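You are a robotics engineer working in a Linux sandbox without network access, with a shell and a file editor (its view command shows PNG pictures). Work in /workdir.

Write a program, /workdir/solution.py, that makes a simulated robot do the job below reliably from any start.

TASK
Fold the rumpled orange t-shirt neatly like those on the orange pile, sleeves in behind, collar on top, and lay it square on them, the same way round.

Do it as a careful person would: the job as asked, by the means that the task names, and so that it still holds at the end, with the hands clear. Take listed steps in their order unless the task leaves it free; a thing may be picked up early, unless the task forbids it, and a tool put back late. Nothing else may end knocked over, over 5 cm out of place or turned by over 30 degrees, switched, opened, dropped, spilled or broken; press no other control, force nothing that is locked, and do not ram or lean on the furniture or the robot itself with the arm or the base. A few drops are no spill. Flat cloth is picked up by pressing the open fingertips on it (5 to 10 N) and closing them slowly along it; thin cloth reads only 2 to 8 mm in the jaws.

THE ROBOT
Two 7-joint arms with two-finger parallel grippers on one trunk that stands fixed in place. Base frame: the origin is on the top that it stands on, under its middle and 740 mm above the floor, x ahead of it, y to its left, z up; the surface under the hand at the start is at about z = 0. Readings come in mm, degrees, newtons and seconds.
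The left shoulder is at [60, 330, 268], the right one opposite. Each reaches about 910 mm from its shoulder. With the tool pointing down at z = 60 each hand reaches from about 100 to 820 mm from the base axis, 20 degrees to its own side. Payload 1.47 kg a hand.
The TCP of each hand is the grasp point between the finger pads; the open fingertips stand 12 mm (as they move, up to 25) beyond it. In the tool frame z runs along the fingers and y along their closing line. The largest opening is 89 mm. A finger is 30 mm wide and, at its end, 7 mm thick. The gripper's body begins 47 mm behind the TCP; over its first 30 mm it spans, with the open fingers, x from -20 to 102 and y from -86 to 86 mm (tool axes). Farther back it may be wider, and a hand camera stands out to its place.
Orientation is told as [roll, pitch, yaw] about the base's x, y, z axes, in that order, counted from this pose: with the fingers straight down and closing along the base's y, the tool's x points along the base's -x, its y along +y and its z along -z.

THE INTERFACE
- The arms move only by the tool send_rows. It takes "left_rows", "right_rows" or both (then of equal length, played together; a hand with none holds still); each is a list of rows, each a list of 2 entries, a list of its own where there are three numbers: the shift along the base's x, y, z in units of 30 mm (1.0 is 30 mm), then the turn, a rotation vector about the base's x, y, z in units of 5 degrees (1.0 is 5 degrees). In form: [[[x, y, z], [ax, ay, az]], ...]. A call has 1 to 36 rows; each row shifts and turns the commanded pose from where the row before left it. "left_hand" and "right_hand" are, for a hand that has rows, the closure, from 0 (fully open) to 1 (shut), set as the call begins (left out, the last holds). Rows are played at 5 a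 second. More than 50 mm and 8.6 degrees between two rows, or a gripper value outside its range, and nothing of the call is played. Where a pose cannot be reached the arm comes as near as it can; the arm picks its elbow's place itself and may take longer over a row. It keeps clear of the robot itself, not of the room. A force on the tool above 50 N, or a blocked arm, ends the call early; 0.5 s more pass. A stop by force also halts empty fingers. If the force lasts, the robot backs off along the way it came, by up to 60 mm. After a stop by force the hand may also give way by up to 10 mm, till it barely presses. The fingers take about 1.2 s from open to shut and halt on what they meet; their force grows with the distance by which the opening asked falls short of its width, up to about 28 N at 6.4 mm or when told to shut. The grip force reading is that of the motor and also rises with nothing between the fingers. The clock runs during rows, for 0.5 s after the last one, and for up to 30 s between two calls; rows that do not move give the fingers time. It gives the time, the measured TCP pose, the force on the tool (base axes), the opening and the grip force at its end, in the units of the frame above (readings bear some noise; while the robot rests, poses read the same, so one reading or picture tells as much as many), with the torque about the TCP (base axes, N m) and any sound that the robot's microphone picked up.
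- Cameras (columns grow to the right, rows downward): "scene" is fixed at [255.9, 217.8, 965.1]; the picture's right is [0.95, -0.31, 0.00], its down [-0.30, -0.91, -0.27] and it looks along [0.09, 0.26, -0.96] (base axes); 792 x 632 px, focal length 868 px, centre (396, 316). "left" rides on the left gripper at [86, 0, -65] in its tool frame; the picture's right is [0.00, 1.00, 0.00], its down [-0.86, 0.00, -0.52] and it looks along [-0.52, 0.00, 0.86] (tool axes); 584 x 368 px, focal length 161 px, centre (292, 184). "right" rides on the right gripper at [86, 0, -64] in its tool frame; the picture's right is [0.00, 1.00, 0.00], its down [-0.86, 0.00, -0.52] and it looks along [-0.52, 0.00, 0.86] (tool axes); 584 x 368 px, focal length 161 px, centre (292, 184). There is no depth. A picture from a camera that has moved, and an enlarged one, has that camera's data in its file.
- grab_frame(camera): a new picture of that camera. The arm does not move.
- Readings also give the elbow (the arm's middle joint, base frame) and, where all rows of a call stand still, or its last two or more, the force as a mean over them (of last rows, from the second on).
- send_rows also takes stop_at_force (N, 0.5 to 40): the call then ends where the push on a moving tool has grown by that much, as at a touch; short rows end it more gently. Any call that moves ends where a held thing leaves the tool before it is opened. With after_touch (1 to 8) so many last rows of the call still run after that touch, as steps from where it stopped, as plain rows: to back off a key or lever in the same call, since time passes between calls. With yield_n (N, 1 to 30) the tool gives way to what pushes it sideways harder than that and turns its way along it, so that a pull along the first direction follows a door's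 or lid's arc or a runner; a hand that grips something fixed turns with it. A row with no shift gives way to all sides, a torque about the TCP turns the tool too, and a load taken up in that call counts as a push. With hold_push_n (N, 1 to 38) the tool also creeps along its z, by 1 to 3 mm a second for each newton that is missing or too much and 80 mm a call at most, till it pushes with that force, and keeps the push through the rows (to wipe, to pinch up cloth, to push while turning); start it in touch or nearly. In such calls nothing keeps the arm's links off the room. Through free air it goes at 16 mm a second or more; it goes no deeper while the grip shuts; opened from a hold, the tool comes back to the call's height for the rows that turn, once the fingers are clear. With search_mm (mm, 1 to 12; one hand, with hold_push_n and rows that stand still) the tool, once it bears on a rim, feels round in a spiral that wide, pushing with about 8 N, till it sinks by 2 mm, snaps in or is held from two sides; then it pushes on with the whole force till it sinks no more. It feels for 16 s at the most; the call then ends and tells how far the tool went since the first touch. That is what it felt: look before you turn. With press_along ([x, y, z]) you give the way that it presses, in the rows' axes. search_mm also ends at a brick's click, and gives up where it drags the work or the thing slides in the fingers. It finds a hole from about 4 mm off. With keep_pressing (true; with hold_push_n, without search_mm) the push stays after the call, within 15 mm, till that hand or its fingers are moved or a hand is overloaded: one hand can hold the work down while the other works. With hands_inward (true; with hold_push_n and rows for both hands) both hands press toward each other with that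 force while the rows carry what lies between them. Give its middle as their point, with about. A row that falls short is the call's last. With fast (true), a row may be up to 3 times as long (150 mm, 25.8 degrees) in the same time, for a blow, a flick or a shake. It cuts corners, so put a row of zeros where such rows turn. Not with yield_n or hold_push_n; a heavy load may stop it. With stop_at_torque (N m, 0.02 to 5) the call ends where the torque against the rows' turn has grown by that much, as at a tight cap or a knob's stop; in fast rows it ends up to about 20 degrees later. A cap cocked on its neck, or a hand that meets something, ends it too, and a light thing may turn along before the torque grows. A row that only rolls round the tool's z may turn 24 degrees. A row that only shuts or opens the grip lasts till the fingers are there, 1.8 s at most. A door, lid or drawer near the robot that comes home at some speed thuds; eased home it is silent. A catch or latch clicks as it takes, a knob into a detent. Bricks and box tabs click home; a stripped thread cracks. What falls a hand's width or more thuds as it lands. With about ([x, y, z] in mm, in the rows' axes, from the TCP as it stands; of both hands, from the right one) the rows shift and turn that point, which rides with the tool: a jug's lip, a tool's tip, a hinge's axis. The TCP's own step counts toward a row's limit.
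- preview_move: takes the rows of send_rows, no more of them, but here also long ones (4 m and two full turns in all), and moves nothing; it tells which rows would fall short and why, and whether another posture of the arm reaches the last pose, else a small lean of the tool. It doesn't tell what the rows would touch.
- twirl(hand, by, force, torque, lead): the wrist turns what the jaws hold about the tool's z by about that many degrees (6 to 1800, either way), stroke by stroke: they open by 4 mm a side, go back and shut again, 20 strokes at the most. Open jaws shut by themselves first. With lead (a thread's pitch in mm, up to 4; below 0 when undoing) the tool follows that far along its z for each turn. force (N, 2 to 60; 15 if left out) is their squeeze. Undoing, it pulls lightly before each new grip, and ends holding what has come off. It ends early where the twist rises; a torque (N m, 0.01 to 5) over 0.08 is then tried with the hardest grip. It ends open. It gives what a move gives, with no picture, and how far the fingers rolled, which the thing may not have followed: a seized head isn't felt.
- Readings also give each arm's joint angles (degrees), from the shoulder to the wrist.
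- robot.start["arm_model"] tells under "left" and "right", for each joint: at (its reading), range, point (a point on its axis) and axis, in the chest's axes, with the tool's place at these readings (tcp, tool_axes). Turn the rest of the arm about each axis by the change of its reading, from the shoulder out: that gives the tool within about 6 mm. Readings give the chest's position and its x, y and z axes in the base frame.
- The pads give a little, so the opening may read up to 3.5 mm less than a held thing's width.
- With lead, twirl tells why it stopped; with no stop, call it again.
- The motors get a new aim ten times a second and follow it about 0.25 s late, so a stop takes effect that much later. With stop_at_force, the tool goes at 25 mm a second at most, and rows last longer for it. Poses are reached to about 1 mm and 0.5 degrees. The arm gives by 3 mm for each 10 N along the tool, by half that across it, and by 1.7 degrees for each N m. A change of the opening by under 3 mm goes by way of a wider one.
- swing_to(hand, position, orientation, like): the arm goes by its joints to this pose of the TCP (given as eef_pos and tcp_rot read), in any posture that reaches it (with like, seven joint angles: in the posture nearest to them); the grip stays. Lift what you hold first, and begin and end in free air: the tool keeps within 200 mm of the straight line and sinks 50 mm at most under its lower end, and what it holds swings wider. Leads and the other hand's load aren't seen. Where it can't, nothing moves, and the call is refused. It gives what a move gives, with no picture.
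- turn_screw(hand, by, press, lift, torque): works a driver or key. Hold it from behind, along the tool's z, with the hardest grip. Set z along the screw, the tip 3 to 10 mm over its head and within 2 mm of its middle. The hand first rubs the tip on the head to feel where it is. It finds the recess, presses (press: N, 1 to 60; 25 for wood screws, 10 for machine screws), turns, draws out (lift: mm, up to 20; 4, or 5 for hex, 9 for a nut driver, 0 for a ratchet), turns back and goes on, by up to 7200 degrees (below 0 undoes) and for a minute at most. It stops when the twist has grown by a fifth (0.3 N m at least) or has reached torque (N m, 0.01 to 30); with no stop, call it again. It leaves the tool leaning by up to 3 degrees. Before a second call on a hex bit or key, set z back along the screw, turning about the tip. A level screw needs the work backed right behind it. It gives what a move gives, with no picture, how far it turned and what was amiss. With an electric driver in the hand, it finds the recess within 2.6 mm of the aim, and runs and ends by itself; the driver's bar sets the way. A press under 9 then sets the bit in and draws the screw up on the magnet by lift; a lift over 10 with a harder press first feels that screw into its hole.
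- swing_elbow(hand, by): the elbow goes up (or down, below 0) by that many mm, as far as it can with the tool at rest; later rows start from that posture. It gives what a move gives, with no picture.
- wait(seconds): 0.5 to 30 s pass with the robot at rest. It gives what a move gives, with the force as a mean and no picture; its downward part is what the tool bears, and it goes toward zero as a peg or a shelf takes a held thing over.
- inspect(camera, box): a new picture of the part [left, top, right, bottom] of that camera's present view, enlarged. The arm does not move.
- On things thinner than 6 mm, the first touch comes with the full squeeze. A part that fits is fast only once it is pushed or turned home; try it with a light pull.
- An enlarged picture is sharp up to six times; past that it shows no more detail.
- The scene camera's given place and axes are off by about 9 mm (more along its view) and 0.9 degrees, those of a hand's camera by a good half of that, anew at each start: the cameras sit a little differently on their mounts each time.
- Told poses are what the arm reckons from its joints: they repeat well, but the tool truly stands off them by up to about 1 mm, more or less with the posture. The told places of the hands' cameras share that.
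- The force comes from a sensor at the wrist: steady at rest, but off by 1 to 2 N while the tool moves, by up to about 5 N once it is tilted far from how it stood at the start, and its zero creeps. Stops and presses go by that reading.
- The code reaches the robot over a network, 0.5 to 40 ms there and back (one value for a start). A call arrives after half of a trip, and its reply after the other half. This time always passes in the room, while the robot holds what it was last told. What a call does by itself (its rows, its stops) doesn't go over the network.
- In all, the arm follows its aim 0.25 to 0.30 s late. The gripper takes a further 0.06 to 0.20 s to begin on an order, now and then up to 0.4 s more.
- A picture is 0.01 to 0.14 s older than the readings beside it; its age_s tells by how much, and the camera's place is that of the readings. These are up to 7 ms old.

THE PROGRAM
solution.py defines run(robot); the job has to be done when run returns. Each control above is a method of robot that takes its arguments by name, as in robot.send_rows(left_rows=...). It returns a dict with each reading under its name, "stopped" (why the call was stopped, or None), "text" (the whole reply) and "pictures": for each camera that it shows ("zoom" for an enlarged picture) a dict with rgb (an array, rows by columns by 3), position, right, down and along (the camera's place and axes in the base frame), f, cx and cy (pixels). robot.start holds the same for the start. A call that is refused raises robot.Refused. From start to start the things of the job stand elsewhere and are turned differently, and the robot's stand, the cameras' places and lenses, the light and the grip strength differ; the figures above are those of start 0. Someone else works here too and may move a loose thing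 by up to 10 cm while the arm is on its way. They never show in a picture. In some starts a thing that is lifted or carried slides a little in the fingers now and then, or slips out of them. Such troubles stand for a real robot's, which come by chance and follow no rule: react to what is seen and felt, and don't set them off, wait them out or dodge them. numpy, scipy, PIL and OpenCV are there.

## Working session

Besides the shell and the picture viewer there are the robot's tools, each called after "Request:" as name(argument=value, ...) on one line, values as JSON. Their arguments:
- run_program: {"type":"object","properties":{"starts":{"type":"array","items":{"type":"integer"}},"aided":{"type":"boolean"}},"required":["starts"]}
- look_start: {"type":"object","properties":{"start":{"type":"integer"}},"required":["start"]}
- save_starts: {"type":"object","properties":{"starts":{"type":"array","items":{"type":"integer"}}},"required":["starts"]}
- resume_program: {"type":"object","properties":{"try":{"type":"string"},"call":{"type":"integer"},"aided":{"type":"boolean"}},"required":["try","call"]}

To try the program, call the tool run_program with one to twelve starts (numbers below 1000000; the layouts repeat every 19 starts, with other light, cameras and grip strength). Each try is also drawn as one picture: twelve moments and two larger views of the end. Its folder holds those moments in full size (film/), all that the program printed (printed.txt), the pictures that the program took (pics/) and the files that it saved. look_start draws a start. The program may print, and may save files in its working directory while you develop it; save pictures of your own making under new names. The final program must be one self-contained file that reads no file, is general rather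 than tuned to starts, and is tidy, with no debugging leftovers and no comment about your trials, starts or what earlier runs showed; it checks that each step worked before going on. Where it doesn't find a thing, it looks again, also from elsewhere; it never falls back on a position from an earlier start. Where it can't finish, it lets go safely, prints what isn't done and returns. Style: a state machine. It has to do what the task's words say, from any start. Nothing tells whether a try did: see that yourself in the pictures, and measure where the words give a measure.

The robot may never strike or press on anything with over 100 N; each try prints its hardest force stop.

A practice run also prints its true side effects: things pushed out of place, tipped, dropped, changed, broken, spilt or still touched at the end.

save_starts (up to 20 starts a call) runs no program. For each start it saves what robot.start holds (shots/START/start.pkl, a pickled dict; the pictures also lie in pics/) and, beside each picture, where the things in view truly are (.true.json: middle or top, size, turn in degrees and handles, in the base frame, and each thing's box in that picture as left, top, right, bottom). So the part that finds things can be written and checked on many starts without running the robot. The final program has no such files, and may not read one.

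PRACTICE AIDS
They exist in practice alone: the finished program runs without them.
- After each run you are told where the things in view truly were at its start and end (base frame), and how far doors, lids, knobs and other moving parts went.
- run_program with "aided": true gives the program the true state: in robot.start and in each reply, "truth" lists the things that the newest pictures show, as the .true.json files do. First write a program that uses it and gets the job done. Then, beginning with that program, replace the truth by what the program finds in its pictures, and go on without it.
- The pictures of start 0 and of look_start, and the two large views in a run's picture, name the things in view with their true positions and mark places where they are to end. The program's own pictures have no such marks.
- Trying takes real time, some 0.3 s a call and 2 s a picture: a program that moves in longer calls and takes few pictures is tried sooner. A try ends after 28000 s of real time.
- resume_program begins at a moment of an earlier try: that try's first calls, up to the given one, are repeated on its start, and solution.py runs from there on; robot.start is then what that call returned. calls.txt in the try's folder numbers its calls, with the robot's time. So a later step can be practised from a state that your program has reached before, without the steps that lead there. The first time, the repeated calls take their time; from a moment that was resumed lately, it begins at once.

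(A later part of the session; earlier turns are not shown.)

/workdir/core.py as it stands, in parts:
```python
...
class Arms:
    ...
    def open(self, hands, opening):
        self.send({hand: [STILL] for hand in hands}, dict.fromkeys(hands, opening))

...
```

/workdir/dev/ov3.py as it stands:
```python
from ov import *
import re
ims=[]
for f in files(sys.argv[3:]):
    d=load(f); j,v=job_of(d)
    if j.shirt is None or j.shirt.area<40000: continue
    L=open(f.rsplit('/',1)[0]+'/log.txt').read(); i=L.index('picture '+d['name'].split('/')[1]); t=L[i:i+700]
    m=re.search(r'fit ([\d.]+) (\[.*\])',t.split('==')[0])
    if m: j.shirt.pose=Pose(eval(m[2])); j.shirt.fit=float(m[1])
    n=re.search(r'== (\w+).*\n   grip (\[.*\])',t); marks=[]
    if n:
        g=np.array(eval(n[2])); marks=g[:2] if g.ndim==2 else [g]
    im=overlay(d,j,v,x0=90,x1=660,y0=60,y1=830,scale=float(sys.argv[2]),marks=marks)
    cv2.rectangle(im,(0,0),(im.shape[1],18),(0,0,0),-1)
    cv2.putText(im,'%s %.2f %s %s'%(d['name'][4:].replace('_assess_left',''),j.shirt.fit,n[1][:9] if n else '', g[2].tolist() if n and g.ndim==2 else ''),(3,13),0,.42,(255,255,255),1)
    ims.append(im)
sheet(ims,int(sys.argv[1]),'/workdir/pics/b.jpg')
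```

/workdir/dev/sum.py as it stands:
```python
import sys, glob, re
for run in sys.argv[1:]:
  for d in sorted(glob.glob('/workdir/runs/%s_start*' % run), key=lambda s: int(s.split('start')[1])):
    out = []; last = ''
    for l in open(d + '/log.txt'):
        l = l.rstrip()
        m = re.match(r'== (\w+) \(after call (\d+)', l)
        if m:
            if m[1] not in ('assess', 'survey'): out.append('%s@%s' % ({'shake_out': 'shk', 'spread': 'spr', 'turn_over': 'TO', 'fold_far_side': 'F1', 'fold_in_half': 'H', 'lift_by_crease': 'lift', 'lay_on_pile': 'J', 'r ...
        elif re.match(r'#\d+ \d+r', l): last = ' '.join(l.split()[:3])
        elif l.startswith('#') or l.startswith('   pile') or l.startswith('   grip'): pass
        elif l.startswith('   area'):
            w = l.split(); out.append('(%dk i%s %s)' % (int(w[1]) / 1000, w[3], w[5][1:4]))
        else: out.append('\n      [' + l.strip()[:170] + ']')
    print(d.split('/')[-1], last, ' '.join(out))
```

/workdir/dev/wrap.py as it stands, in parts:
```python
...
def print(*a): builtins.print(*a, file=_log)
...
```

View /workdir/pics/b.jpg

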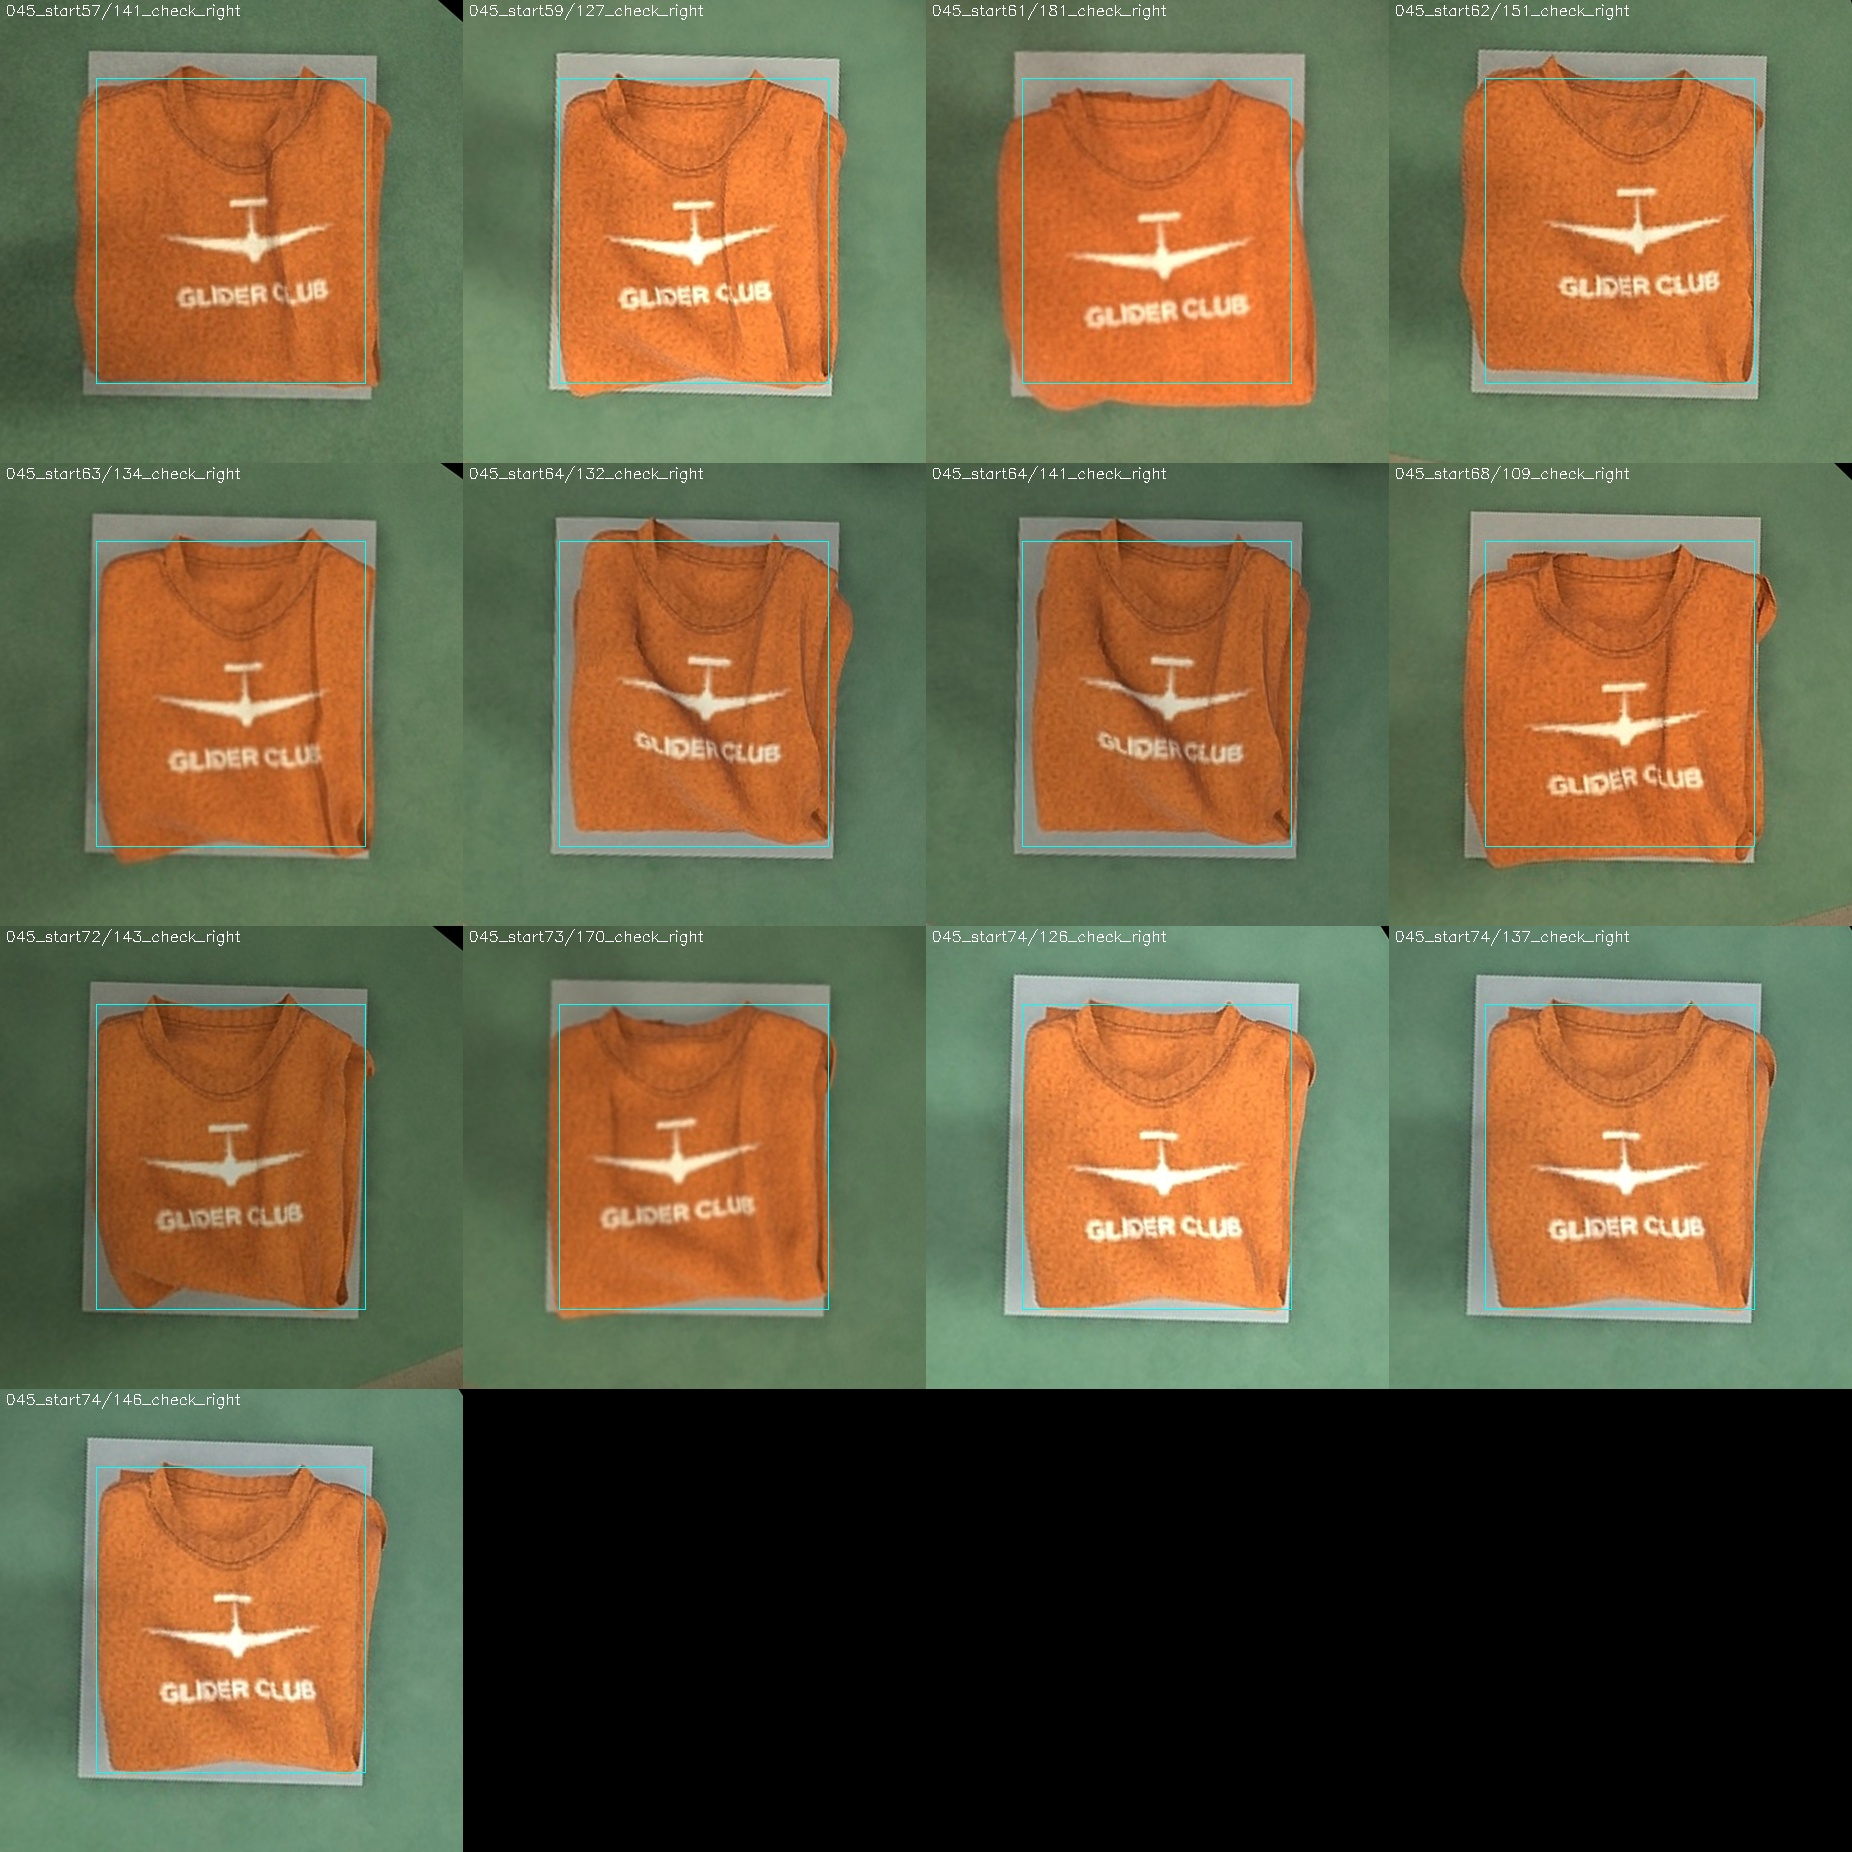

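```bash
cd /workdir/dev; grep -n -A12 "def lay_on_pile" ../runs/044_start39/solution.py; grep -n -E "^(HEM_SHORT|OVER|LAY|UNDER|VARIANT)" ../runs/044_start39/solution.py; tail -5 ../runs/044_start39/solution.py; cat t7.py | head -30; python3 sum.py 044 | cut -c1-400 | head -90
```

```text
1124:    def lay_on_pile(self):
1125-        """Lay the near side on the pile, and the front back over it so that the print is on top."""
1126-        width = np.clip(2 * self.collar + 16, 202, 222)
1127-        under, over = 286 - 1.5 * width, width / 2 - 119
1128-        first = self.station(90 + under, 400)
1129-        self.carry(32, *TURN(self, first), first, rest=2)
1130-        self.placings, self.tucks = self.placings + 1, 0
1131-        *way, last = ([self.station(across + under, height) for across, height in LAY]
1132-                      + [self.station(across + over, height) for across, height in OVER])
1133-        self.carry(20, *way, (last[0], last[1] + 2, *last[2:]))
1134-        self.arms.open(HANDS, 24)
1135-        away = unit(self.pile.angle + 90)
1136-        self.arms.move(pace=20, **{hand: self.arms.shifted(hand, at(34 * away, 3), at(40 * away, 80)) for hand in HANDS})
620:OVERVIEW = Aim(vec(437, 499, 564), 15, 22)      # the left hand looks down on the folding place
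631:HEM_SHORT, PINCH_INSET = 13., 15.
632:OVER = ((0, 140), (52, 90), (88, 30))
633:LAY = ((90, 375), (-30, 280), (-125, 205), (-85, 175), (-30, 135))
1282:VARIANT = [START & 1, START >> 1 & 1, START >> 2 & 1]
    return nxt
Job.check = check
AGAIN = 330; SIDE_VIEW = 1
STOP_AT = lambda name, job: job.arms.readings['clock'] > 500 and name not in ('fold_far_side','fold_in_half','lift_by_crease','lay_on_pile','check','assess','tuck_in')
if START in (39, 41, 46, 48, 51, 54): HEM_SHORT, PINCH_INSET = 20., 18.
from fin import *
for dd in sorted(glob.glob('/workdir/runs/044_start*') + glob.glob('/workdir/runs/031_start*')):
    f = sorted(glob.glob(dd + '/*survey_right.pkl'))[-1]; d = load(f); T = [t for t in d['truth'] if t['name'].startswith('folded') and t['centre'][2] > 30][0]
    z = float(open(dd + '/log.txt').read().split('pile [')[1].split(']')[1].split()[-1])
    v = View(d['cam'], z); p = find_pile(v)
    o = [o for o in outlines(v.cloth, 25000) if dist(o.mean(0), p.centre) < 60][0]
    body = points_of(draw([o])); low, high = np.percentile(body @ turning(p.angle), [3, 97], axis=0)
    mid = turning(p.angle) @ ((low + high) / 2)
    R = turning(T['yaw'] - 90); ink = print_of(p)
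    ia = wrap(bearing(np.linalg.eigh(np.cov(ink.T))[1][:, 0]), p.angle, 180)
    lo, hi = np.percentile(p.ink[:, 1], [.5, 99.5])
    print(dd[-12:], 'z %.0f' % z, 'ink', np.round((p.centre - T['centre'][:2]) @ R, 1), 'body', np.round((mid - T['centre'][:2]) @ R, 1), 'ang %.1f ink ang %.1f' % (p.angle - T['yaw'] + 90, ia - T['yaw'] + 90), I([p.length, p.width]), 'ink ext mid %.1f' % ((lo + hi) / 2), 'ink s %.1f' % p.ink[:, 0].mean())
044_start39 #261 3651r 610.2s (30k i163 .00) shk@31 shk@42 spr@49 (73k i188 .00) shk@60 spr@67 (118k i1373 .96) TO@78 (143k i0 .95) TO@89 (159k i2116 .97) F1@102 H@111 
      [strip angle 94.0 wav 1.1 collar 96.4 miss 2.8 ends [24, 500] widths [304, 346, 285, 278, 278, 275]] lift@122 
      [strip angle 94.3 wav 0.8 collar 106.3 miss 2.5 ends [19, 242] widths [306, 350, 247, 109, 0, 0]] J@129 check@136 
      [score 0.91 shift [-4. -3.] turn 3.0 body [106. 111.] reach [110. 118.] ends [129. 126.] tuft [-91. 118.]] 
      [PASSED] take_from_pile@143 shk@145 shk@158 spr@165 (92k i0 .94) shk@176 spr@186 (118k i2667 .94) TO@197 (151k i0 .96) TO@208 (154k i2077 .96) F1@221 H@229 
      [strip angle 93.8 wav 1.3 collar 98.4 miss 3.0 ends [27, 504] widths [295, 335, 288, 277, 277, 277]] lift@238 
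      [strip angle 93.1 wav 1.1 collar 102.2 miss 2.7 ends [20, 245] widths [303, 337, 286, 172, 0, 0]] J@245 check@251 
      [score 0.88 shift [-3.  9.] turn 0.0 body [107. 122.] reach [109. 132.] ends [127. 125.] tuft [-69. 132.]] 
      [check: it lies off the pile and it is too wide] take_from_pile@260 
      [stopping] 
      [The shirt lies folded on the pile.]
044_start40 #221 2960r 484.0s (31k i163 .00) shk@33 shk@44 shk@55 spr@62 (115k i0 .95) TO@73 (125k i1071 .93) TO@84 (158k i0 .97) TO@95 (165k i2484 .97) F1@106 H@114 
      [strip angle 94.3 wav 2.9 collar 118.5 miss 2.9 ends [25, 500] widths [297, 351, 300, 286, 288, 288]] 
      [fold_in_half: the collar would not be in the middle] rec@117 (142k i0 .96) shk@122 spr@129 (119k i0 .96) TO@142 (162k i2871 .98) F1@153 H@163 
      [strip angle 94.3 wav 1.4 collar 100.4 miss 2.9 ends [26, 504] widths [299, 346, 296, 285, 288, 295]] lift@188 
      [strip angle 94.4 wav 1.3 collar 108.4 miss 1.8 ends [10, 244] widths [305, 355, 297, 185, 0, 0]] J@198 check@204 
      [score 0.97 shift [-3. -2.] turn 4.5 body [109. 116.] reach [112. 123.] ends [122. 124.] tuft [-85. 123.]] 
      [side view the left elbow would come too near the wall] 
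      [PASSED] 
      [The shirt lies folded on the pile.]
044_start41 #231 3156r 501.2s (30k i211 .00) shk@31 spr@38 (109k i0 .93) shk@51 spr@58 (113k i0 .94) TO@69 (133k i2071 .94) F1@80 H@88 
      [strip angle 93.4 wav 0.8 collar 110.3 miss 2.9 ends [29, 501] widths [290, 350, 290, 281, 288, 292]] lift@99 
      [strip angle 92.5 wav 1.0 collar 98.3 miss 3.3 ends [22, 250] widths [294, 353, 292, 191, 0, 0]] J@106 check@110 
      [score 0.94 shift [-5.  3.] turn 6.0 body [111. 111.] reach [115. 117.] ends [130. 130.] tuft [ 93. 117.]] 
      [PASSED] take_from_pile@119 shk@121 shk@136 spr@143 (128k i0 .96) TO@156 (152k i2426 .96) F1@169 H@182 
      [strip angle 93.6 wav 1.3 collar 96.4 miss 3.1 ends [29, 499] widths [289, 352, 289, 275, 274, 280]] lift@204 
      [strip angle 92.6 wav 0.8 collar 112.4 miss 3.0 ends [26, 248] widths [291, 355, 295, 187, 0, 0]] J@213 check@219 
      [score 0.96 shift [-5.  0.] turn 4.5 body [102. 101.] reach [106. 104.] ends [130. 129.] tuft [ -56. -106.]] 
      [PASSED] 
      [The shirt lies folded on the pile.]
044_start44 #258 3773r 597.8s (31k i249 .00) shk@35 spr@42 (112k i0 .94) shk@53 spr@60 (87k i0 .88) TO@71 (118k i1381 .90) shk@84 spr@91 (94k i307 .93) TO@104 (62k i695 .00) shk@115 shk@128 spr@136 (82k i2030 .88) TO@147 (125k i0 .93) shk@159 spr@170 (127k i0 .97) shk@181 spr@188 (126k i0 .95) TO@199 (143k i1957 .94) F1@213 H@225 
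      [strip angle 94.4 wav 0.8 collar 98.5 miss 2.9 ends [25, 508] widths [302, 362, 299, 284, 286, 288]] lift@234 
      [strip angle 93.7 wav 0.6 collar 102.4 miss 2.1 ends [10, 250] widths [307, 366, 294, 180, 0, 0]] J@241 check@247 
      [score 0.94 shift [-5. -8.] turn 3.0 body [ 97. 112.] reach [103. 123.] ends [123. 128.] tuft [-91. 123.]] 
      [PASSED] 
      [The shirt lies folded on the pile.]
044_start46 #226 3128r 505.2s (30k i193 .00) shk@32 shk@43 spr@50 (97k i1026 .91) TO@61 (127k i2705 .93) shk@74 spr@82 (124k i2499 .94) TO@100 (130k i768 .94) shk@114 spr@124 (118k i0 .95) TO@136 (139k i2258 .92) F1@149 H@163 
      [strip angle 93.8 wav 2.7 collar 90.3 miss 3.0 ends [24, 495] widths [289, 341, 281, 278, 285, 290]] 
      [fold_in_half: the crease does not run along the shirt] rec@166 (136k i0 .95) TO@171 (157k i2651 .97) F1@184 H@194 
      [strip angle 93.9 wav 2.6 collar 108.7 miss 3.4 ends [21, 494] widths [270, 332, 277, 250, 267, 272]] lift@203 
      [strip angle 89.1 wav 1.8 collar 107.8 miss 3.6 ends [24, 250] widths [274, 337, 279, 172, 0, 0]] J@210 check@214 
      [score 0.92 shift [ 5. 21.] turn 9.0 body [116. 107.] reach [119. 121.] ends [125. 120.] tuft [-75. 121.]] 
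      [check: it lies askew and something sticks out] take_from_pile@222 shk@225 
      [stopping] 
      [The shirt lies folded on the pile.]
044_start47 #211 3431r 512.4s (31k i242 .00) shk@31 shk@42 spr@49 (108k i1277 .93) TO@60 (142k i1608 .97) TO@71 (172k i0 .97) TO@83 (161k i2957 .96) TO@94 (149k i0 .97) shk@105 spr@116 (116k i3 .96) shk@128 spr@135 (116k i0 .97) shk@146 spr@155 (97k i13 .94) shk@168 spr@179 (80k i251 .86) TO@190 (105k i0 .89) shk@203 spr@210 
      [stopping] 
      [The shirt lies folded on the pile.]
044_start48 #224 3350r 518.4s (30k i168 .00) shk@33 shk@44 spr@51 (124k i2152 .94) TO@62 (129k i851 .98) TO@73 (169k i0 .96) TO@84 (154k i1963 .98) F1@95 H@103 
      [strip angle 93.0 wav 2.6 collar 106.3 miss 2.9 ends [22, 493] widths [291, 347, 281, 272, 274, 274]] lift@115 
      [strip angle 90.3 wav 0.9 collar 98.0 miss 3.3 ends [23, 243] widths [291, 348, 275, 145, 0, 0]] J@123 check@129 
      [score 0.91 shift [-9. 19.] turn 1.5 body [113. 107.] reach [118. 120.] ends [133. 133.] tuft [ 81. 120.]] 
      [check: it lies askew and something sticks out] take_from_pile@140 shk@142 shk@164 spr@171 (75k i0 .84) shk@182 spr@189 (112k i0 .94) shk@202 spr@211 (99k i0 .95) TO@222 
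      [stopping] 
      [The shirt lies folded on the pile.]
044_start50 #203 3373r 517.8s (31k i168 .00) shk@31 shk@44 spr@51 (103k i171 .94) TO@62 (151k i2208 .95) TO@73 (161k i0 .97) shk@84 spr@91 (139k i0 .97) shk@102 spr@109 (109k i0 .96) TO@123 (127k i1894 .92) shk@134 spr@141 (136k i222 .96) shk@152 spr@159 (95k i0 .95) TO@170 (58k i0 .00) shk@181 shk@195 spr@202 
      [stopping] 
      [The shirt lies folded on the pile.]
044_start51 #227 3519r 526.3s (30k i292 .00) shk@31 spr@38 (110k i0 .94) shk@51 spr@60 (113k i0 .93) TO@71 (136k i1735 .95) TO@82 (168k i0 .97) TO@93 (156k i2807 .97) F1@104 H@112 
      [strip angle 93.1 wav 1.9 collar 104.3 miss 3.2 ends [22, 495] widths [295, 346, 282, 277, 280, 283]] lift@121 
      [strip angle 89.5 wav 0.9 collar 104.0 miss 3.2 ends [23, 246] widths [303, 344, 272, 144, 0, 0]] J@131 check@137 
      [score 0.95 shift [-9. 21.] turn 0.0 body [117. 111.] reach [122. 119.] ends [133. 118.] tuft [-88. 119.]] 
      [check: it is too wide and it lies askew] take_from_pile@144 shk@146 shk@164 spr@171 (101k i123 .94) TO@184 (123k i0 .95) shk@195 spr@202 (86k i0 .92) TO@215 (131k i1946 .95) TO@226 
      [stopping] 
      [The shirt lies folded on the pile.]
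044_start52 #172 2589r 406.5s (30k i201 .00) shk@29 shk@40 spr@47 (90k i2710 .93) shk@58 spr@65 (112k i1322 .95) TO@76 (132k i0 .94) TO@87 (150k i2434 .96) TO@98 (150k i0 .97) TO@109 (153k i2617 .97) F1@122 H@130 
      [strip angle 93.6 wav 4.0 collar 116.3 miss 3.4 ends [40, 480] widths [277, 333, 279, 275, 279, 281]] lift@139 
      [strip angle 88.1 wav 2.0 collar 99.9 miss 3.8 ends [24, 243] widths [297, 345, 286, 163, 0, 0]] J@146 check@150 
      [score 0.96 shift [-17.  13.] turn 4.5 body [113. 100.] reach [121. 112.] ends [132. 118.] tuft [-76. 112.]] 
      [check: something sticks out] tuck_in@161 check@165 
      [score 0.96 shift [-16.  13.] turn 4.5 body [114. 100.] reach [122. 105.] ends [130. 118.] tuft [  34. -122.]] 
      [PASSED] 
      [The shirt lies folded on the pile.]
044_start54 #209 3161r 484.7s (30k i225 .00) shk@31 shk@43 spr@50 (121k i2227 .94) TO@61 (124k i1089 .97) shk@72 spr@79 (100k i486 .91) TO@90 (133k i0 .96) shk@104 spr@111 (137k i0 .97) shk@124 spr@143 (115k i0 .96) TO@157 (139k i1707 .95) F1@168 H@176 
      [strip angle 97.4 wav 0.8 collar 88.9 miss 3.7 ends [22, 493] widths [285, 349, 284, 269, 273, 276]] lift@185 
      [strip angle 97.6 wav 1.1 collar 109.0 miss 3.3 ends [20, 240] widths [282, 352, 292, 193, 0, 0]] J@192 check@202 
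      [score 0.96 shift [-3.  3.] turn 0.0 body [106. 102.] reach [109. 108.] ends [127. 130.] tuft [-96. 108.]] 
      [PASSED] 
      [The shirt lies folded on the pile.]
044_start56 #223 3395r 510.5s (31k i212 .00) shk@30 spr@37 (110k i0 .94) shk@48 spr@55 (114k i0 .95) TO@66 (143k i1909 .94) F1@77 H@85 
      [strip angle 94.7 wav 1.7 collar 102.5 miss 3.3 ends [25, 505] widths [298, 356, 294, 286, 289, 290]] lift@96 
      [strip angle 91.0 wav 0.6 collar 94.1 miss 3.2 ends [26, 261] widths [302, 364, 299, 193, 0, 0]] J@103 check@107 
      [score 0.92 shift [-12.  -1.] turn 1.5 body [105. 116.] reach [107. 126.] ends [128. 132.] tuft [-87. 126.]] 
      [PASSED] take_from_pile@116 shk@119 shk@138 shk@151 shk@164 spr@171 (100k i0 .94) TO@184 
      [! left hand out of reach, approached as far as the arm can: row 12 (row 12: the arm would meet the other arm; short by 37.0 mm and 5.0 degrees)] 
      [turn_over: the left hand fell short: None] rec@188 (49k i119 .00) shk@202 shk@215 spr@222 
      [stopping] 
      [The shirt lies folded on the pile.]
```

```bash
cd /workdir/dev; cat > t9.py <<'E'
import re,glob,sys,numpy as np
rows=[]
for dd in sorted(glob.glob('/workdir/runs/04[456789]_start*')):
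    try: L=open(dd+'/log.txt').read()
    except: continue
    run=int(dd.split('/')[-1][:3]); st=int(dd.split('start')[1])
    strips=[];fresh=False;pics=[]
    for l in L.split('\n'):
        m=re.match(r'#\d+ picture (\d+_(fold_in_half|lift_by_crease)_left)',l)
        if m: pic=m[1]
        m=re.match(r'   strip angle (\S+) wav (\S+) collar (\S+) miss (\S+) ends (\[.*\]) widths (\[.*\])',l)
        if m: strips.append((float(m[3]),eval(m[5]),eval(m[6]),pic))
        if l.startswith('== lay_on_pile'): fresh=True
        m=re.match(r'   score (\S+) shift \[(.*?)\] turn (\S+) body \[(.*?)\] reach \[(.*?)\] ends \[(.*?)\]',l)
        if m and fresh:
            fresh=False
            f=lambda s:[float(v) for v in s.split()]
            a,b=strips[-2:]
            c=a[0]; drop=b[2][1]
            if run==44:
                w=np.clip(2*c+16,202,222); under,over=286-1.5*w,w/2-119; inset=18 if st in (39,41,46,48,51,54) else 15
            else: under,over,inset=233-.3*drop-1.5*c,c/2-66,17
            sh=f(m[2]); body=f(m[4]); pr=sh[1]+(body[1]-body[0])/2
            rows.append(dict(n='%03d_start%d'%(run,st),pics=(a[3],b[3]),c1=c,c2=b[0],sh1=a[2][0],sh2=b[2][0],drop1=a[2][1],drop=drop,body=np.mean(a[2][3:]),w2=a[2][2],under=under,over=over,inset=inset,L=body[0],R=body[1],pr=pr,along=sh[0],turn=float(m[3]),reach=f(m[5])[1],ends=f(m[6]),fold=b[1][1],hem=a[1][1],shoulder=b[1][0]))
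if __name__=='__main__':
  for r in rows: print(r['n'],' '.join('%s %4.0f'%(k,r[k]) for k in ('c1','c2','sh2','drop','body','under','over','L','R','pr','reach','along','turn','fold')),'| toR %3.0f toL %3.0f'%(r['R']-r['pr'],r['L']+r['pr']))
  def fit(y,ks):
    A=np.array([[r[k] for k in ks] for r in rows]); mu=A.mean(0); Y=np.array([y(r) for r in rows])
    X=np.column_stack([A-mu,np.ones(len(A))]); c=np.linalg.lstsq(X,Y,rcond=None)[0]
    H=X@np.linalg.pinv(X); loo=(Y-X@c)/(1-np.diag(H))
    print('   ',dict(zip(ks,np.round(c,2))),'mean',np.round(mu),'%.1f'%c[-1],'loo %.1f (sd %.1f)'%(loo.std(),Y.std()))
  for name,y in (('toR',lambda r:r['R']-r['pr']),('toL',lambda r:r['L']+r['pr']),('L',lambda r:r['L']),('R',lambda r:r['R']),('pr',lambda r:r['pr']),('reach',lambda r:r['reach'])):
    print(name)
    for ks in (['drop'],['body'],['sh2'],['c1'],['drop','under'],['body','under'],['drop','body','under'],['drop','under','over'],['drop','body','under','over'],['sh2','drop','under','over']): fit(y,ks)
E
python3 t9.py | sed 's/np.float64//g'
```

```text
044_start39 c1   96 c2  106 sh2  306 drop  350 body  277 under  -27 over  -15 L  106 R  111 pr   -0 reach  118 along   -4 turn    3 fold  242 | toR 112 toL 106
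044_start39 c1   98 c2  102 sh2  303 drop  337 body  277 under  -33 over  -13 L  107 R  122 pr   16 reach  132 along   -3 turn    0 fold  245 | toR 106 toL 124
044_start40 c1  100 c2  108 sh2  305 drop  355 body  289 under  -39 over  -11 L  109 R  116 pr    2 reach  123 along   -3 turn    4 fold  244 | toR 114 toL 110
044_start41 c1  110 c2   98 sh2  294 drop  353 body  287 under  -47 over   -8 L  111 R  111 pr    3 reach  117 along   -5 turn    6 fold  250 | toR 108 toL 114
044_start41 c1   96 c2  112 sh2  291 drop  355 body  276 under  -27 over  -15 L  102 R  101 pr   -0 reach  104 along   -5 turn    4 fold  248 | toR 102 toL 102
044_start44 c1   98 c2  102 sh2  307 drop  366 body  286 under  -34 over  -12 L   97 R  112 pr   -0 reach  123 along   -5 turn    3 fold  250 | toR 112 toL  96
044_start46 c1  109 c2  108 sh2  274 drop  337 body  263 under  -47 over   -8 L  116 R  107 pr   16 reach  121 along    5 turn    9 fold  250 | toR  90 toL 132
044_start48 c1  106 c2   98 sh2  291 drop  348 body  273 under  -47 over   -8 L  113 R  107 pr   16 reach  120 along   -9 turn    2 fold  243 | toR  91 toL 129
044_start51 c1  104 c2  104 sh2  303 drop  344 body  280 under  -47 over   -8 L  117 R  111 pr   18 reach  119 along   -9 turn    0 fold  246 | toR  93 toL 135
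044_start52 c1  116 c2  100 sh2  297 drop  345 body  278 under  -47 over   -8 L  113 R  100 pr    6 reach  112 along  -17 turn    4 fold  243 | toR  94 toL 120
044_start54 c1   89 c2  109 sh2  282 drop  352 body  273 under  -17 over  -18 L  106 R  102 pr    1 reach  108 along   -3 turn    0 fold  240 | toR 101 toL 107
044_start56 c1  102 c2   94 sh2  302 drop  364 body  288 under  -46 over   -8 L  105 R  116 pr    4 reach  126 along  -12 turn    2 fold  261 | toR 112 toL 110
045_start57 c1  114 c2  100 sh2  300 drop  347 body  283 under  -43 over   -9 L  118 R  114 pr   22 reach  123 along   -9 turn    3 fold  247 | toR  92 toL 140
045_start59 c1  102 c2  102 sh2  312 drop  354 body  285 under  -27 over  -15 L  105 R  110 pr    4 reach  115 along   -7 turn    4 fold  256 | toR 106 toL 110
045_start61 c1  116 c2  118 sh2  303 drop  363 body  290 under  -50 over   -8 L  119 R  106 pr    8 reach  123 along    2 turn    4 fold  252 | toR  98 toL 128
045_start62 c1  111 c2  116 sh2  308 drop  341 body  275 under  -36 over  -10 L  121 R  102 pr   18 reach  109 along  -17 turn    3 fold  244 | toR  84 toL 140
045_start63 c1  104 c2  106 sh2  296 drop  353 body  277 under  -30 over  -14 L  106 R  106 pr   15 reach  113 along   -8 turn    3 fold  253 | toR  91 toL 121
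045_start64 c1   96 c2   94 sh2  310 drop  347 body  280 under  -15 over  -18 L   95 R  109 pr   18 reach  123 along  -12 turn   -4 fold  243 | toR  91 toL 113
045_start68 c1  107 c2   97 sh2  285 drop  355 body  279 under  -33 over  -13 L  112 R  109 pr   12 reach  123 along    7 turn    4 fold  247 | toR  96 toL 124
045_start72 c1   98 c2   98 sh2  306 drop  352 body  286 under  -20 over  -17 L  100 R  103 pr    8 reach  115 along  -11 turn    3 fold  257 | toR  96 toL 108
045_start73 c1  108 c2  116 sh2  316 drop  369 body  284 under  -40 over  -12 L  109 R  107 pr   -4 reach  114 along  -10 turn    4 fold  240 | toR 111 toL 105
045_start74 c1   94 c2  102 sh2  304 drop  350 body  282 under  -13 over  -19 L   97 R  110 pr   14 reach  125 along   -2 turn    2 fold  241 | toR  96 toL 112
toR
    {'drop': (0.63)} mean [352.] 99.7 loo 7.8 (sd 8.8)
    {'body': (0.71)} mean [280.] 99.7 loo 8.2 (sd 8.8)
    {'sh2': (0.26)} mean [300.] 99.7 loo 9.1 (sd 8.8)
    {'c1': (-0.39)} mean [104.] 99.7 loo 9.0 (sd 8.8)
    {'drop': (0.63), 'under': (0.0)} mean [352. -35.] 99.7 loo 8.0 (sd 8.8)
    {'body': (0.72), 'under': (0.02)} mean [280. -35.] 99.7 loo 8.6 (sd 8.8)
    {'drop': (0.48), 'body': (0.3), 'under': (0.01)} mean [352. 280. -35.] 99.7 loo 8.3 (sd 8.8)
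    {'drop': (0.5), 'under': (-1.13), 'over': (-3.53)} mean [352. -35. -12.] 99.7 loo 8.5 (sd 8.8)
    {'drop': (0.24), 'body': (0.41), 'under': (-1.58), 'over': (-4.95)} mean [352. 280. -35. -12.] 99.7 loo 8.7 (sd 8.8)
    {'sh2': (0.12), 'drop': (0.44), 'under': (-1.26), 'over': (-3.87)} mean [300. 352. -35. -12.] 99.7 loo 8.9 (sd 8.8)
toL
    {'drop': (-0.89)} mean [352.] 117.4 loo 10.7 (sd 12.3)
    {'body': (-0.67)} mean [280.] 117.4 loo 12.5 (sd 12.3)
    {'sh2': (-0.31)} mean [300.] 117.4 loo 13.0 (sd 12.3)
    {'c1': (1.07)} mean [104.] 117.4 loo 10.4 (sd 12.3)
    {'drop': (-0.91), 'under': (-0.56)} mean [352. -35.] 117.4 loo 8.5 (sd 12.3)
    {'body': (-0.74), 'under': (-0.57)} mean [280. -35.] 117.4 loo 10.7 (sd 12.3)
    {'drop': (-0.96), 'body': (0.1), 'under': (-0.55)} mean [352. 280. -35.] 117.4 loo 8.8 (sd 12.3)
    {'drop': (-0.76), 'under': (0.68), 'over': (3.85)} mean [352. -35. -12.] 117.4 loo 9.0 (sd 12.3)
    {'drop': (-0.77), 'body': (0.01), 'under': (0.66), 'over': (3.81)} mean [352. 280. -35. -12.] 117.4 loo 9.4 (sd 12.3)
    {'sh2': (0.03), 'drop': (-0.78), 'under': (0.64), 'over': (3.76)} mean [300. 352. -35. -12.] 117.4 loo 9.3 (sd 12.3)
L
    {'drop': (-0.25)} mean [352.] 108.4 loo 7.6 (sd 7.2)
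    {'body': (-0.23)} mean [280.] 108.4 loo 7.7 (sd 7.2)
    {'sh2': (-0.19)} mean [300.] 108.4 loo 7.6 (sd 7.2)
    {'c1': (0.77)} mean [104.] 108.4 loo 5.1 (sd 7.2)
    {'drop': (-0.27), 'under': (-0.49)} mean [352. -35.] 108.4 loo 4.9 (sd 7.2)
    {'body': (-0.3), 'under': (-0.5)} mean [280. -35.] 108.4 loo 5.0 (sd 7.2)
    {'drop': (-0.22), 'body': (-0.1), 'under': (-0.49)} mean [352. 280. -35.] 108.4 loo 5.1 (sd 7.2)
    {'drop': (-0.28), 'under': (-0.59), 'over': (-0.31)} mean [352. -35. -12.] 108.4 loo 5.6 (sd 7.2)
    {'drop': (-0.22), 'body': (-0.1), 'under': (-0.48), 'over': (0.05)} mean [352. 280. -35. -12.] 108.4 loo 5.9 (sd 7.2)
    {'sh2': (-0.02), 'drop': (-0.27), 'under': (-0.56), 'over': (-0.24)} mean [300. 352. -35. -12.] 108.4 loo 6.1 (sd 7.2)
R
    {'drop': (-0.01)} mean [352.] 108.7 loo 6.0 (sd 5.3)
    {'body': (0.28)} mean [280.] 108.7 loo 5.5 (sd 5.3)
    {'sh2': (0.14)} mean [300.] 108.7 loo 5.5 (sd 5.3)
    {'c1': (-0.09)} mean [104.] 108.7 loo 5.9 (sd 5.3)
    {'drop': (-0.01), 'under': (-0.07)} mean [352. -35.] 108.7 loo 6.2 (sd 5.3)
    {'body': (0.27), 'under': (-0.06)} mean [280. -35.] 108.7 loo 5.6 (sd 5.3)
    {'drop': (-0.26), 'body': (0.5), 'under': (-0.05)} mean [352. 280. -35.] 108.7 loo 5.8 (sd 5.3)
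    {'drop': (0.02), 'under': (0.14), 'over': (0.64)} mean [352. -35. -12.] 108.7 loo 6.8 (sd 5.3)
    {'drop': (-0.32), 'body': (0.53), 'under': (-0.44), 'over': (-1.2)} mean [352. 280. -35. -12.] 108.7 loo 6.4 (sd 5.3)
    {'sh2': (0.18), 'drop': (-0.07), 'under': (-0.05), 'over': (0.13)} mean [300. 352. -35. -12.] 108.7 loo 7.0 (sd 5.3)
pr
    {'drop': (-0.63)} mean [352.] 9.0 loo 6.0 (sd 7.7)
    {'body': (-0.43)} mean [280.] 9.0 loo 7.7 (sd 7.7)
    {'sh2': (-0.12)} mean [300.] 9.0 loo 8.4 (sd 7.7)
    {'c1': (0.29)} mean [104.] 9.0 loo 8.1 (sd 7.7)
    {'drop': (-0.64), 'under': (-0.07)} mean [352. -35.] 9.0 loo 6.3 (sd 7.7)
    {'body': (-0.44), 'under': (-0.07)} mean [280. -35.] 9.0 loo 8.1 (sd 7.7)
    {'drop': (-0.74), 'body': (0.2), 'under': (-0.06)} mean [352. 280. -35.] 9.0 loo 6.4 (sd 7.7)
    {'drop': (-0.48), 'under': (1.27), 'over': (4.17)} mean [352. -35. -12.] 9.0 loo 6.2 (sd 7.7)
    {'drop': (-0.56), 'body': (0.12), 'under': (1.14), 'over': (3.75)} mean [352. 280. -35. -12.] 9.0 loo 6.4 (sd 7.7)
    {'sh2': (0.06), 'drop': (-0.51), 'under': (1.21), 'over': (4.0)} mean [300. 352. -35. -12.] 9.0 loo 6.4 (sd 7.7)
reach
    {'drop': (-0.04)} mean [352.] 118.5 loo 7.3 (sd 6.5)
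    {'body': (0.28)} mean [280.] 118.5 loo 7.0 (sd 6.5)
    {'sh2': (0.09)} mean [300.] 118.5 loo 7.2 (sd 6.5)
    {'c1': (0.02)} mean [104.] 118.5 loo 7.3 (sd 6.5)
    {'drop': (-0.04), 'under': (-0.1)} mean [352. -35.] 118.5 loo 7.5 (sd 6.5)
    {'body': (0.27), 'under': (-0.09)} mean [280. -35.] 118.5 loo 7.2 (sd 6.5)
    {'drop': (-0.32), 'body': (0.55), 'under': (-0.08)} mean [352. 280. -35.] 118.5 loo 7.3 (sd 6.5)
    {'drop': (-0.06), 'under': (-0.22), 'over': (-0.36)} mean [352. -35. -12.] 118.5 loo 8.3 (sd 6.5)
    {'drop': (-0.44), 'body': (0.61), 'under': (-0.87), 'over': (-2.47)} mean [352. 280. -35. -12.] 118.5 loo 7.9 (sd 6.5)
    {'sh2': (0.15), 'drop': (-0.13), 'under': (-0.37), 'over': (-0.79)} mean [300. 352. -35. -12.] 118.5 loo 9.0 (sd 6.5)
```

```bash
cd /workdir/dev; python3 sum.py 045 | grep -v "^      \[\(!\|assess\|recover\|lift_by\)" | cut -c1-420 | grep -v "^      \[strip\|side view" | head -60; python3 ov3.py 6 0.42 '045_start66/*assess_left' '045_start68/1[2-9]*assess_left' '045_start68/2*assess_left'
```

```text
045_start57 #282 3570r 623.1s (30k i282 .00) shk@33 spr@40 (111k i0 .95) shk@53 spr@62 (121k i0 .94) TO@73 (135k i2044 .94) TO@84 (157k i0 .97) TO@95 (154k i2589 .97) F1@106 H@114 
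      [score 0.93 shift [-9. 24.] turn 3.0 body [118. 114.] reach [121. 123.] ends [129. 118.] tuft [-86. 123.]] 
      [check: it is too wide and it lies askew] take_from_pile@149 shk@151 shk@173 spr@180 (81k i0 .91) shk@192 
      [shake_out: the left hand caught no cloth] rec@195 (81k i0 .90) shk@200 
      [shake_out: the left hand fell short: stopped in row 25 (left hand): the force on the tool passed its limit at 50 N (the readings are from after the stop); the commanded p] rec@204 (65k i650 .00) shk@217 spr@232 (86k i1864 .89) shk@243 spr@259 (122k i0 .93) TO@270 (148k i0 .97) TO@281 
      [stopping] 
      [The shirt lies folded on the pile.]
045_start59 #135 1734r 296.7s (30k i164 .00) shk@31 shk@42 spr@49 (117k i2097 .92) TO@62 (136k i739 .97) TO@73 (167k i0 .97) TO@84 (158k i2119 .96) F1@95 H@103 
      [score 0.94 shift [-7.  2.] turn 4.5 body [105. 110.] reach [107. 115.] ends [127. 131.] tuft [-74. 115.]] 
      [PASSED] 
      [The shirt lies folded on the pile.]
045_start61 #6728 6363r 5703.7s (31k i189 .00) shk@34 shk@45 spr@52 (107k i1267 .90) TO@65 (141k i2230 .98) TO@76 (170k i0 .97) TO@87 (165k i2495 .98) F1@98 H@106 
      [fold_in_half: the crease does not run along the shirt] rec@109 (129k i0 .92) shk@114 spr@123 (121k i0 .95) TO@135 (160k i2264 .97) F1@146 H@154 
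      [score 0.98 shift [ 2. 15.] turn 4.5 body [119. 106.] reach [124. 123.] ends [119. 137.] tuft [ 95. 123.]] 
      [check: it lies off the pile and it is too wide and something sticks out] take_from_pile@185 shk@187 shk@207 spr@214 (81k i0 .85) shk@227 spr@234 (141k i0 .97) shk@245 
      [shake_out: the left elbow would come too near the wall] rec@251 (141k i0 .97) 
      [stopping] 
      [stopping] 
      [stopping] 
      [stopping] 
      [stopping] 
      [stopping] 
      [stopping] 
      [stopping] 
      [stopping] 
      [stopping] 
      [stopping] 
      [stopping] 
      [stopping] 
      [stopping] 
      [stopping] 
      [stopping] 
      [stopping] 
      [stopping] 
      [stopping] 
      [stopping] 
      [stopping] 
      [stopping] 
      [stopping] 
      [stopping] 
      [stopping] 
      [stopping] 
      [stopping] 
      [stopping] 
      [stopping] 
      [stopping] 
      [stopping] 
      [stopping] 
      [stopping] 
      [stopping] 
      [stopping] 
      [stopping] 
      [stopping] 
      [stopping] 
      [stopping] 
      [stopping] 
      [stopping] 
      [stopping] 
      [stopping] 
      [stopping] 
```

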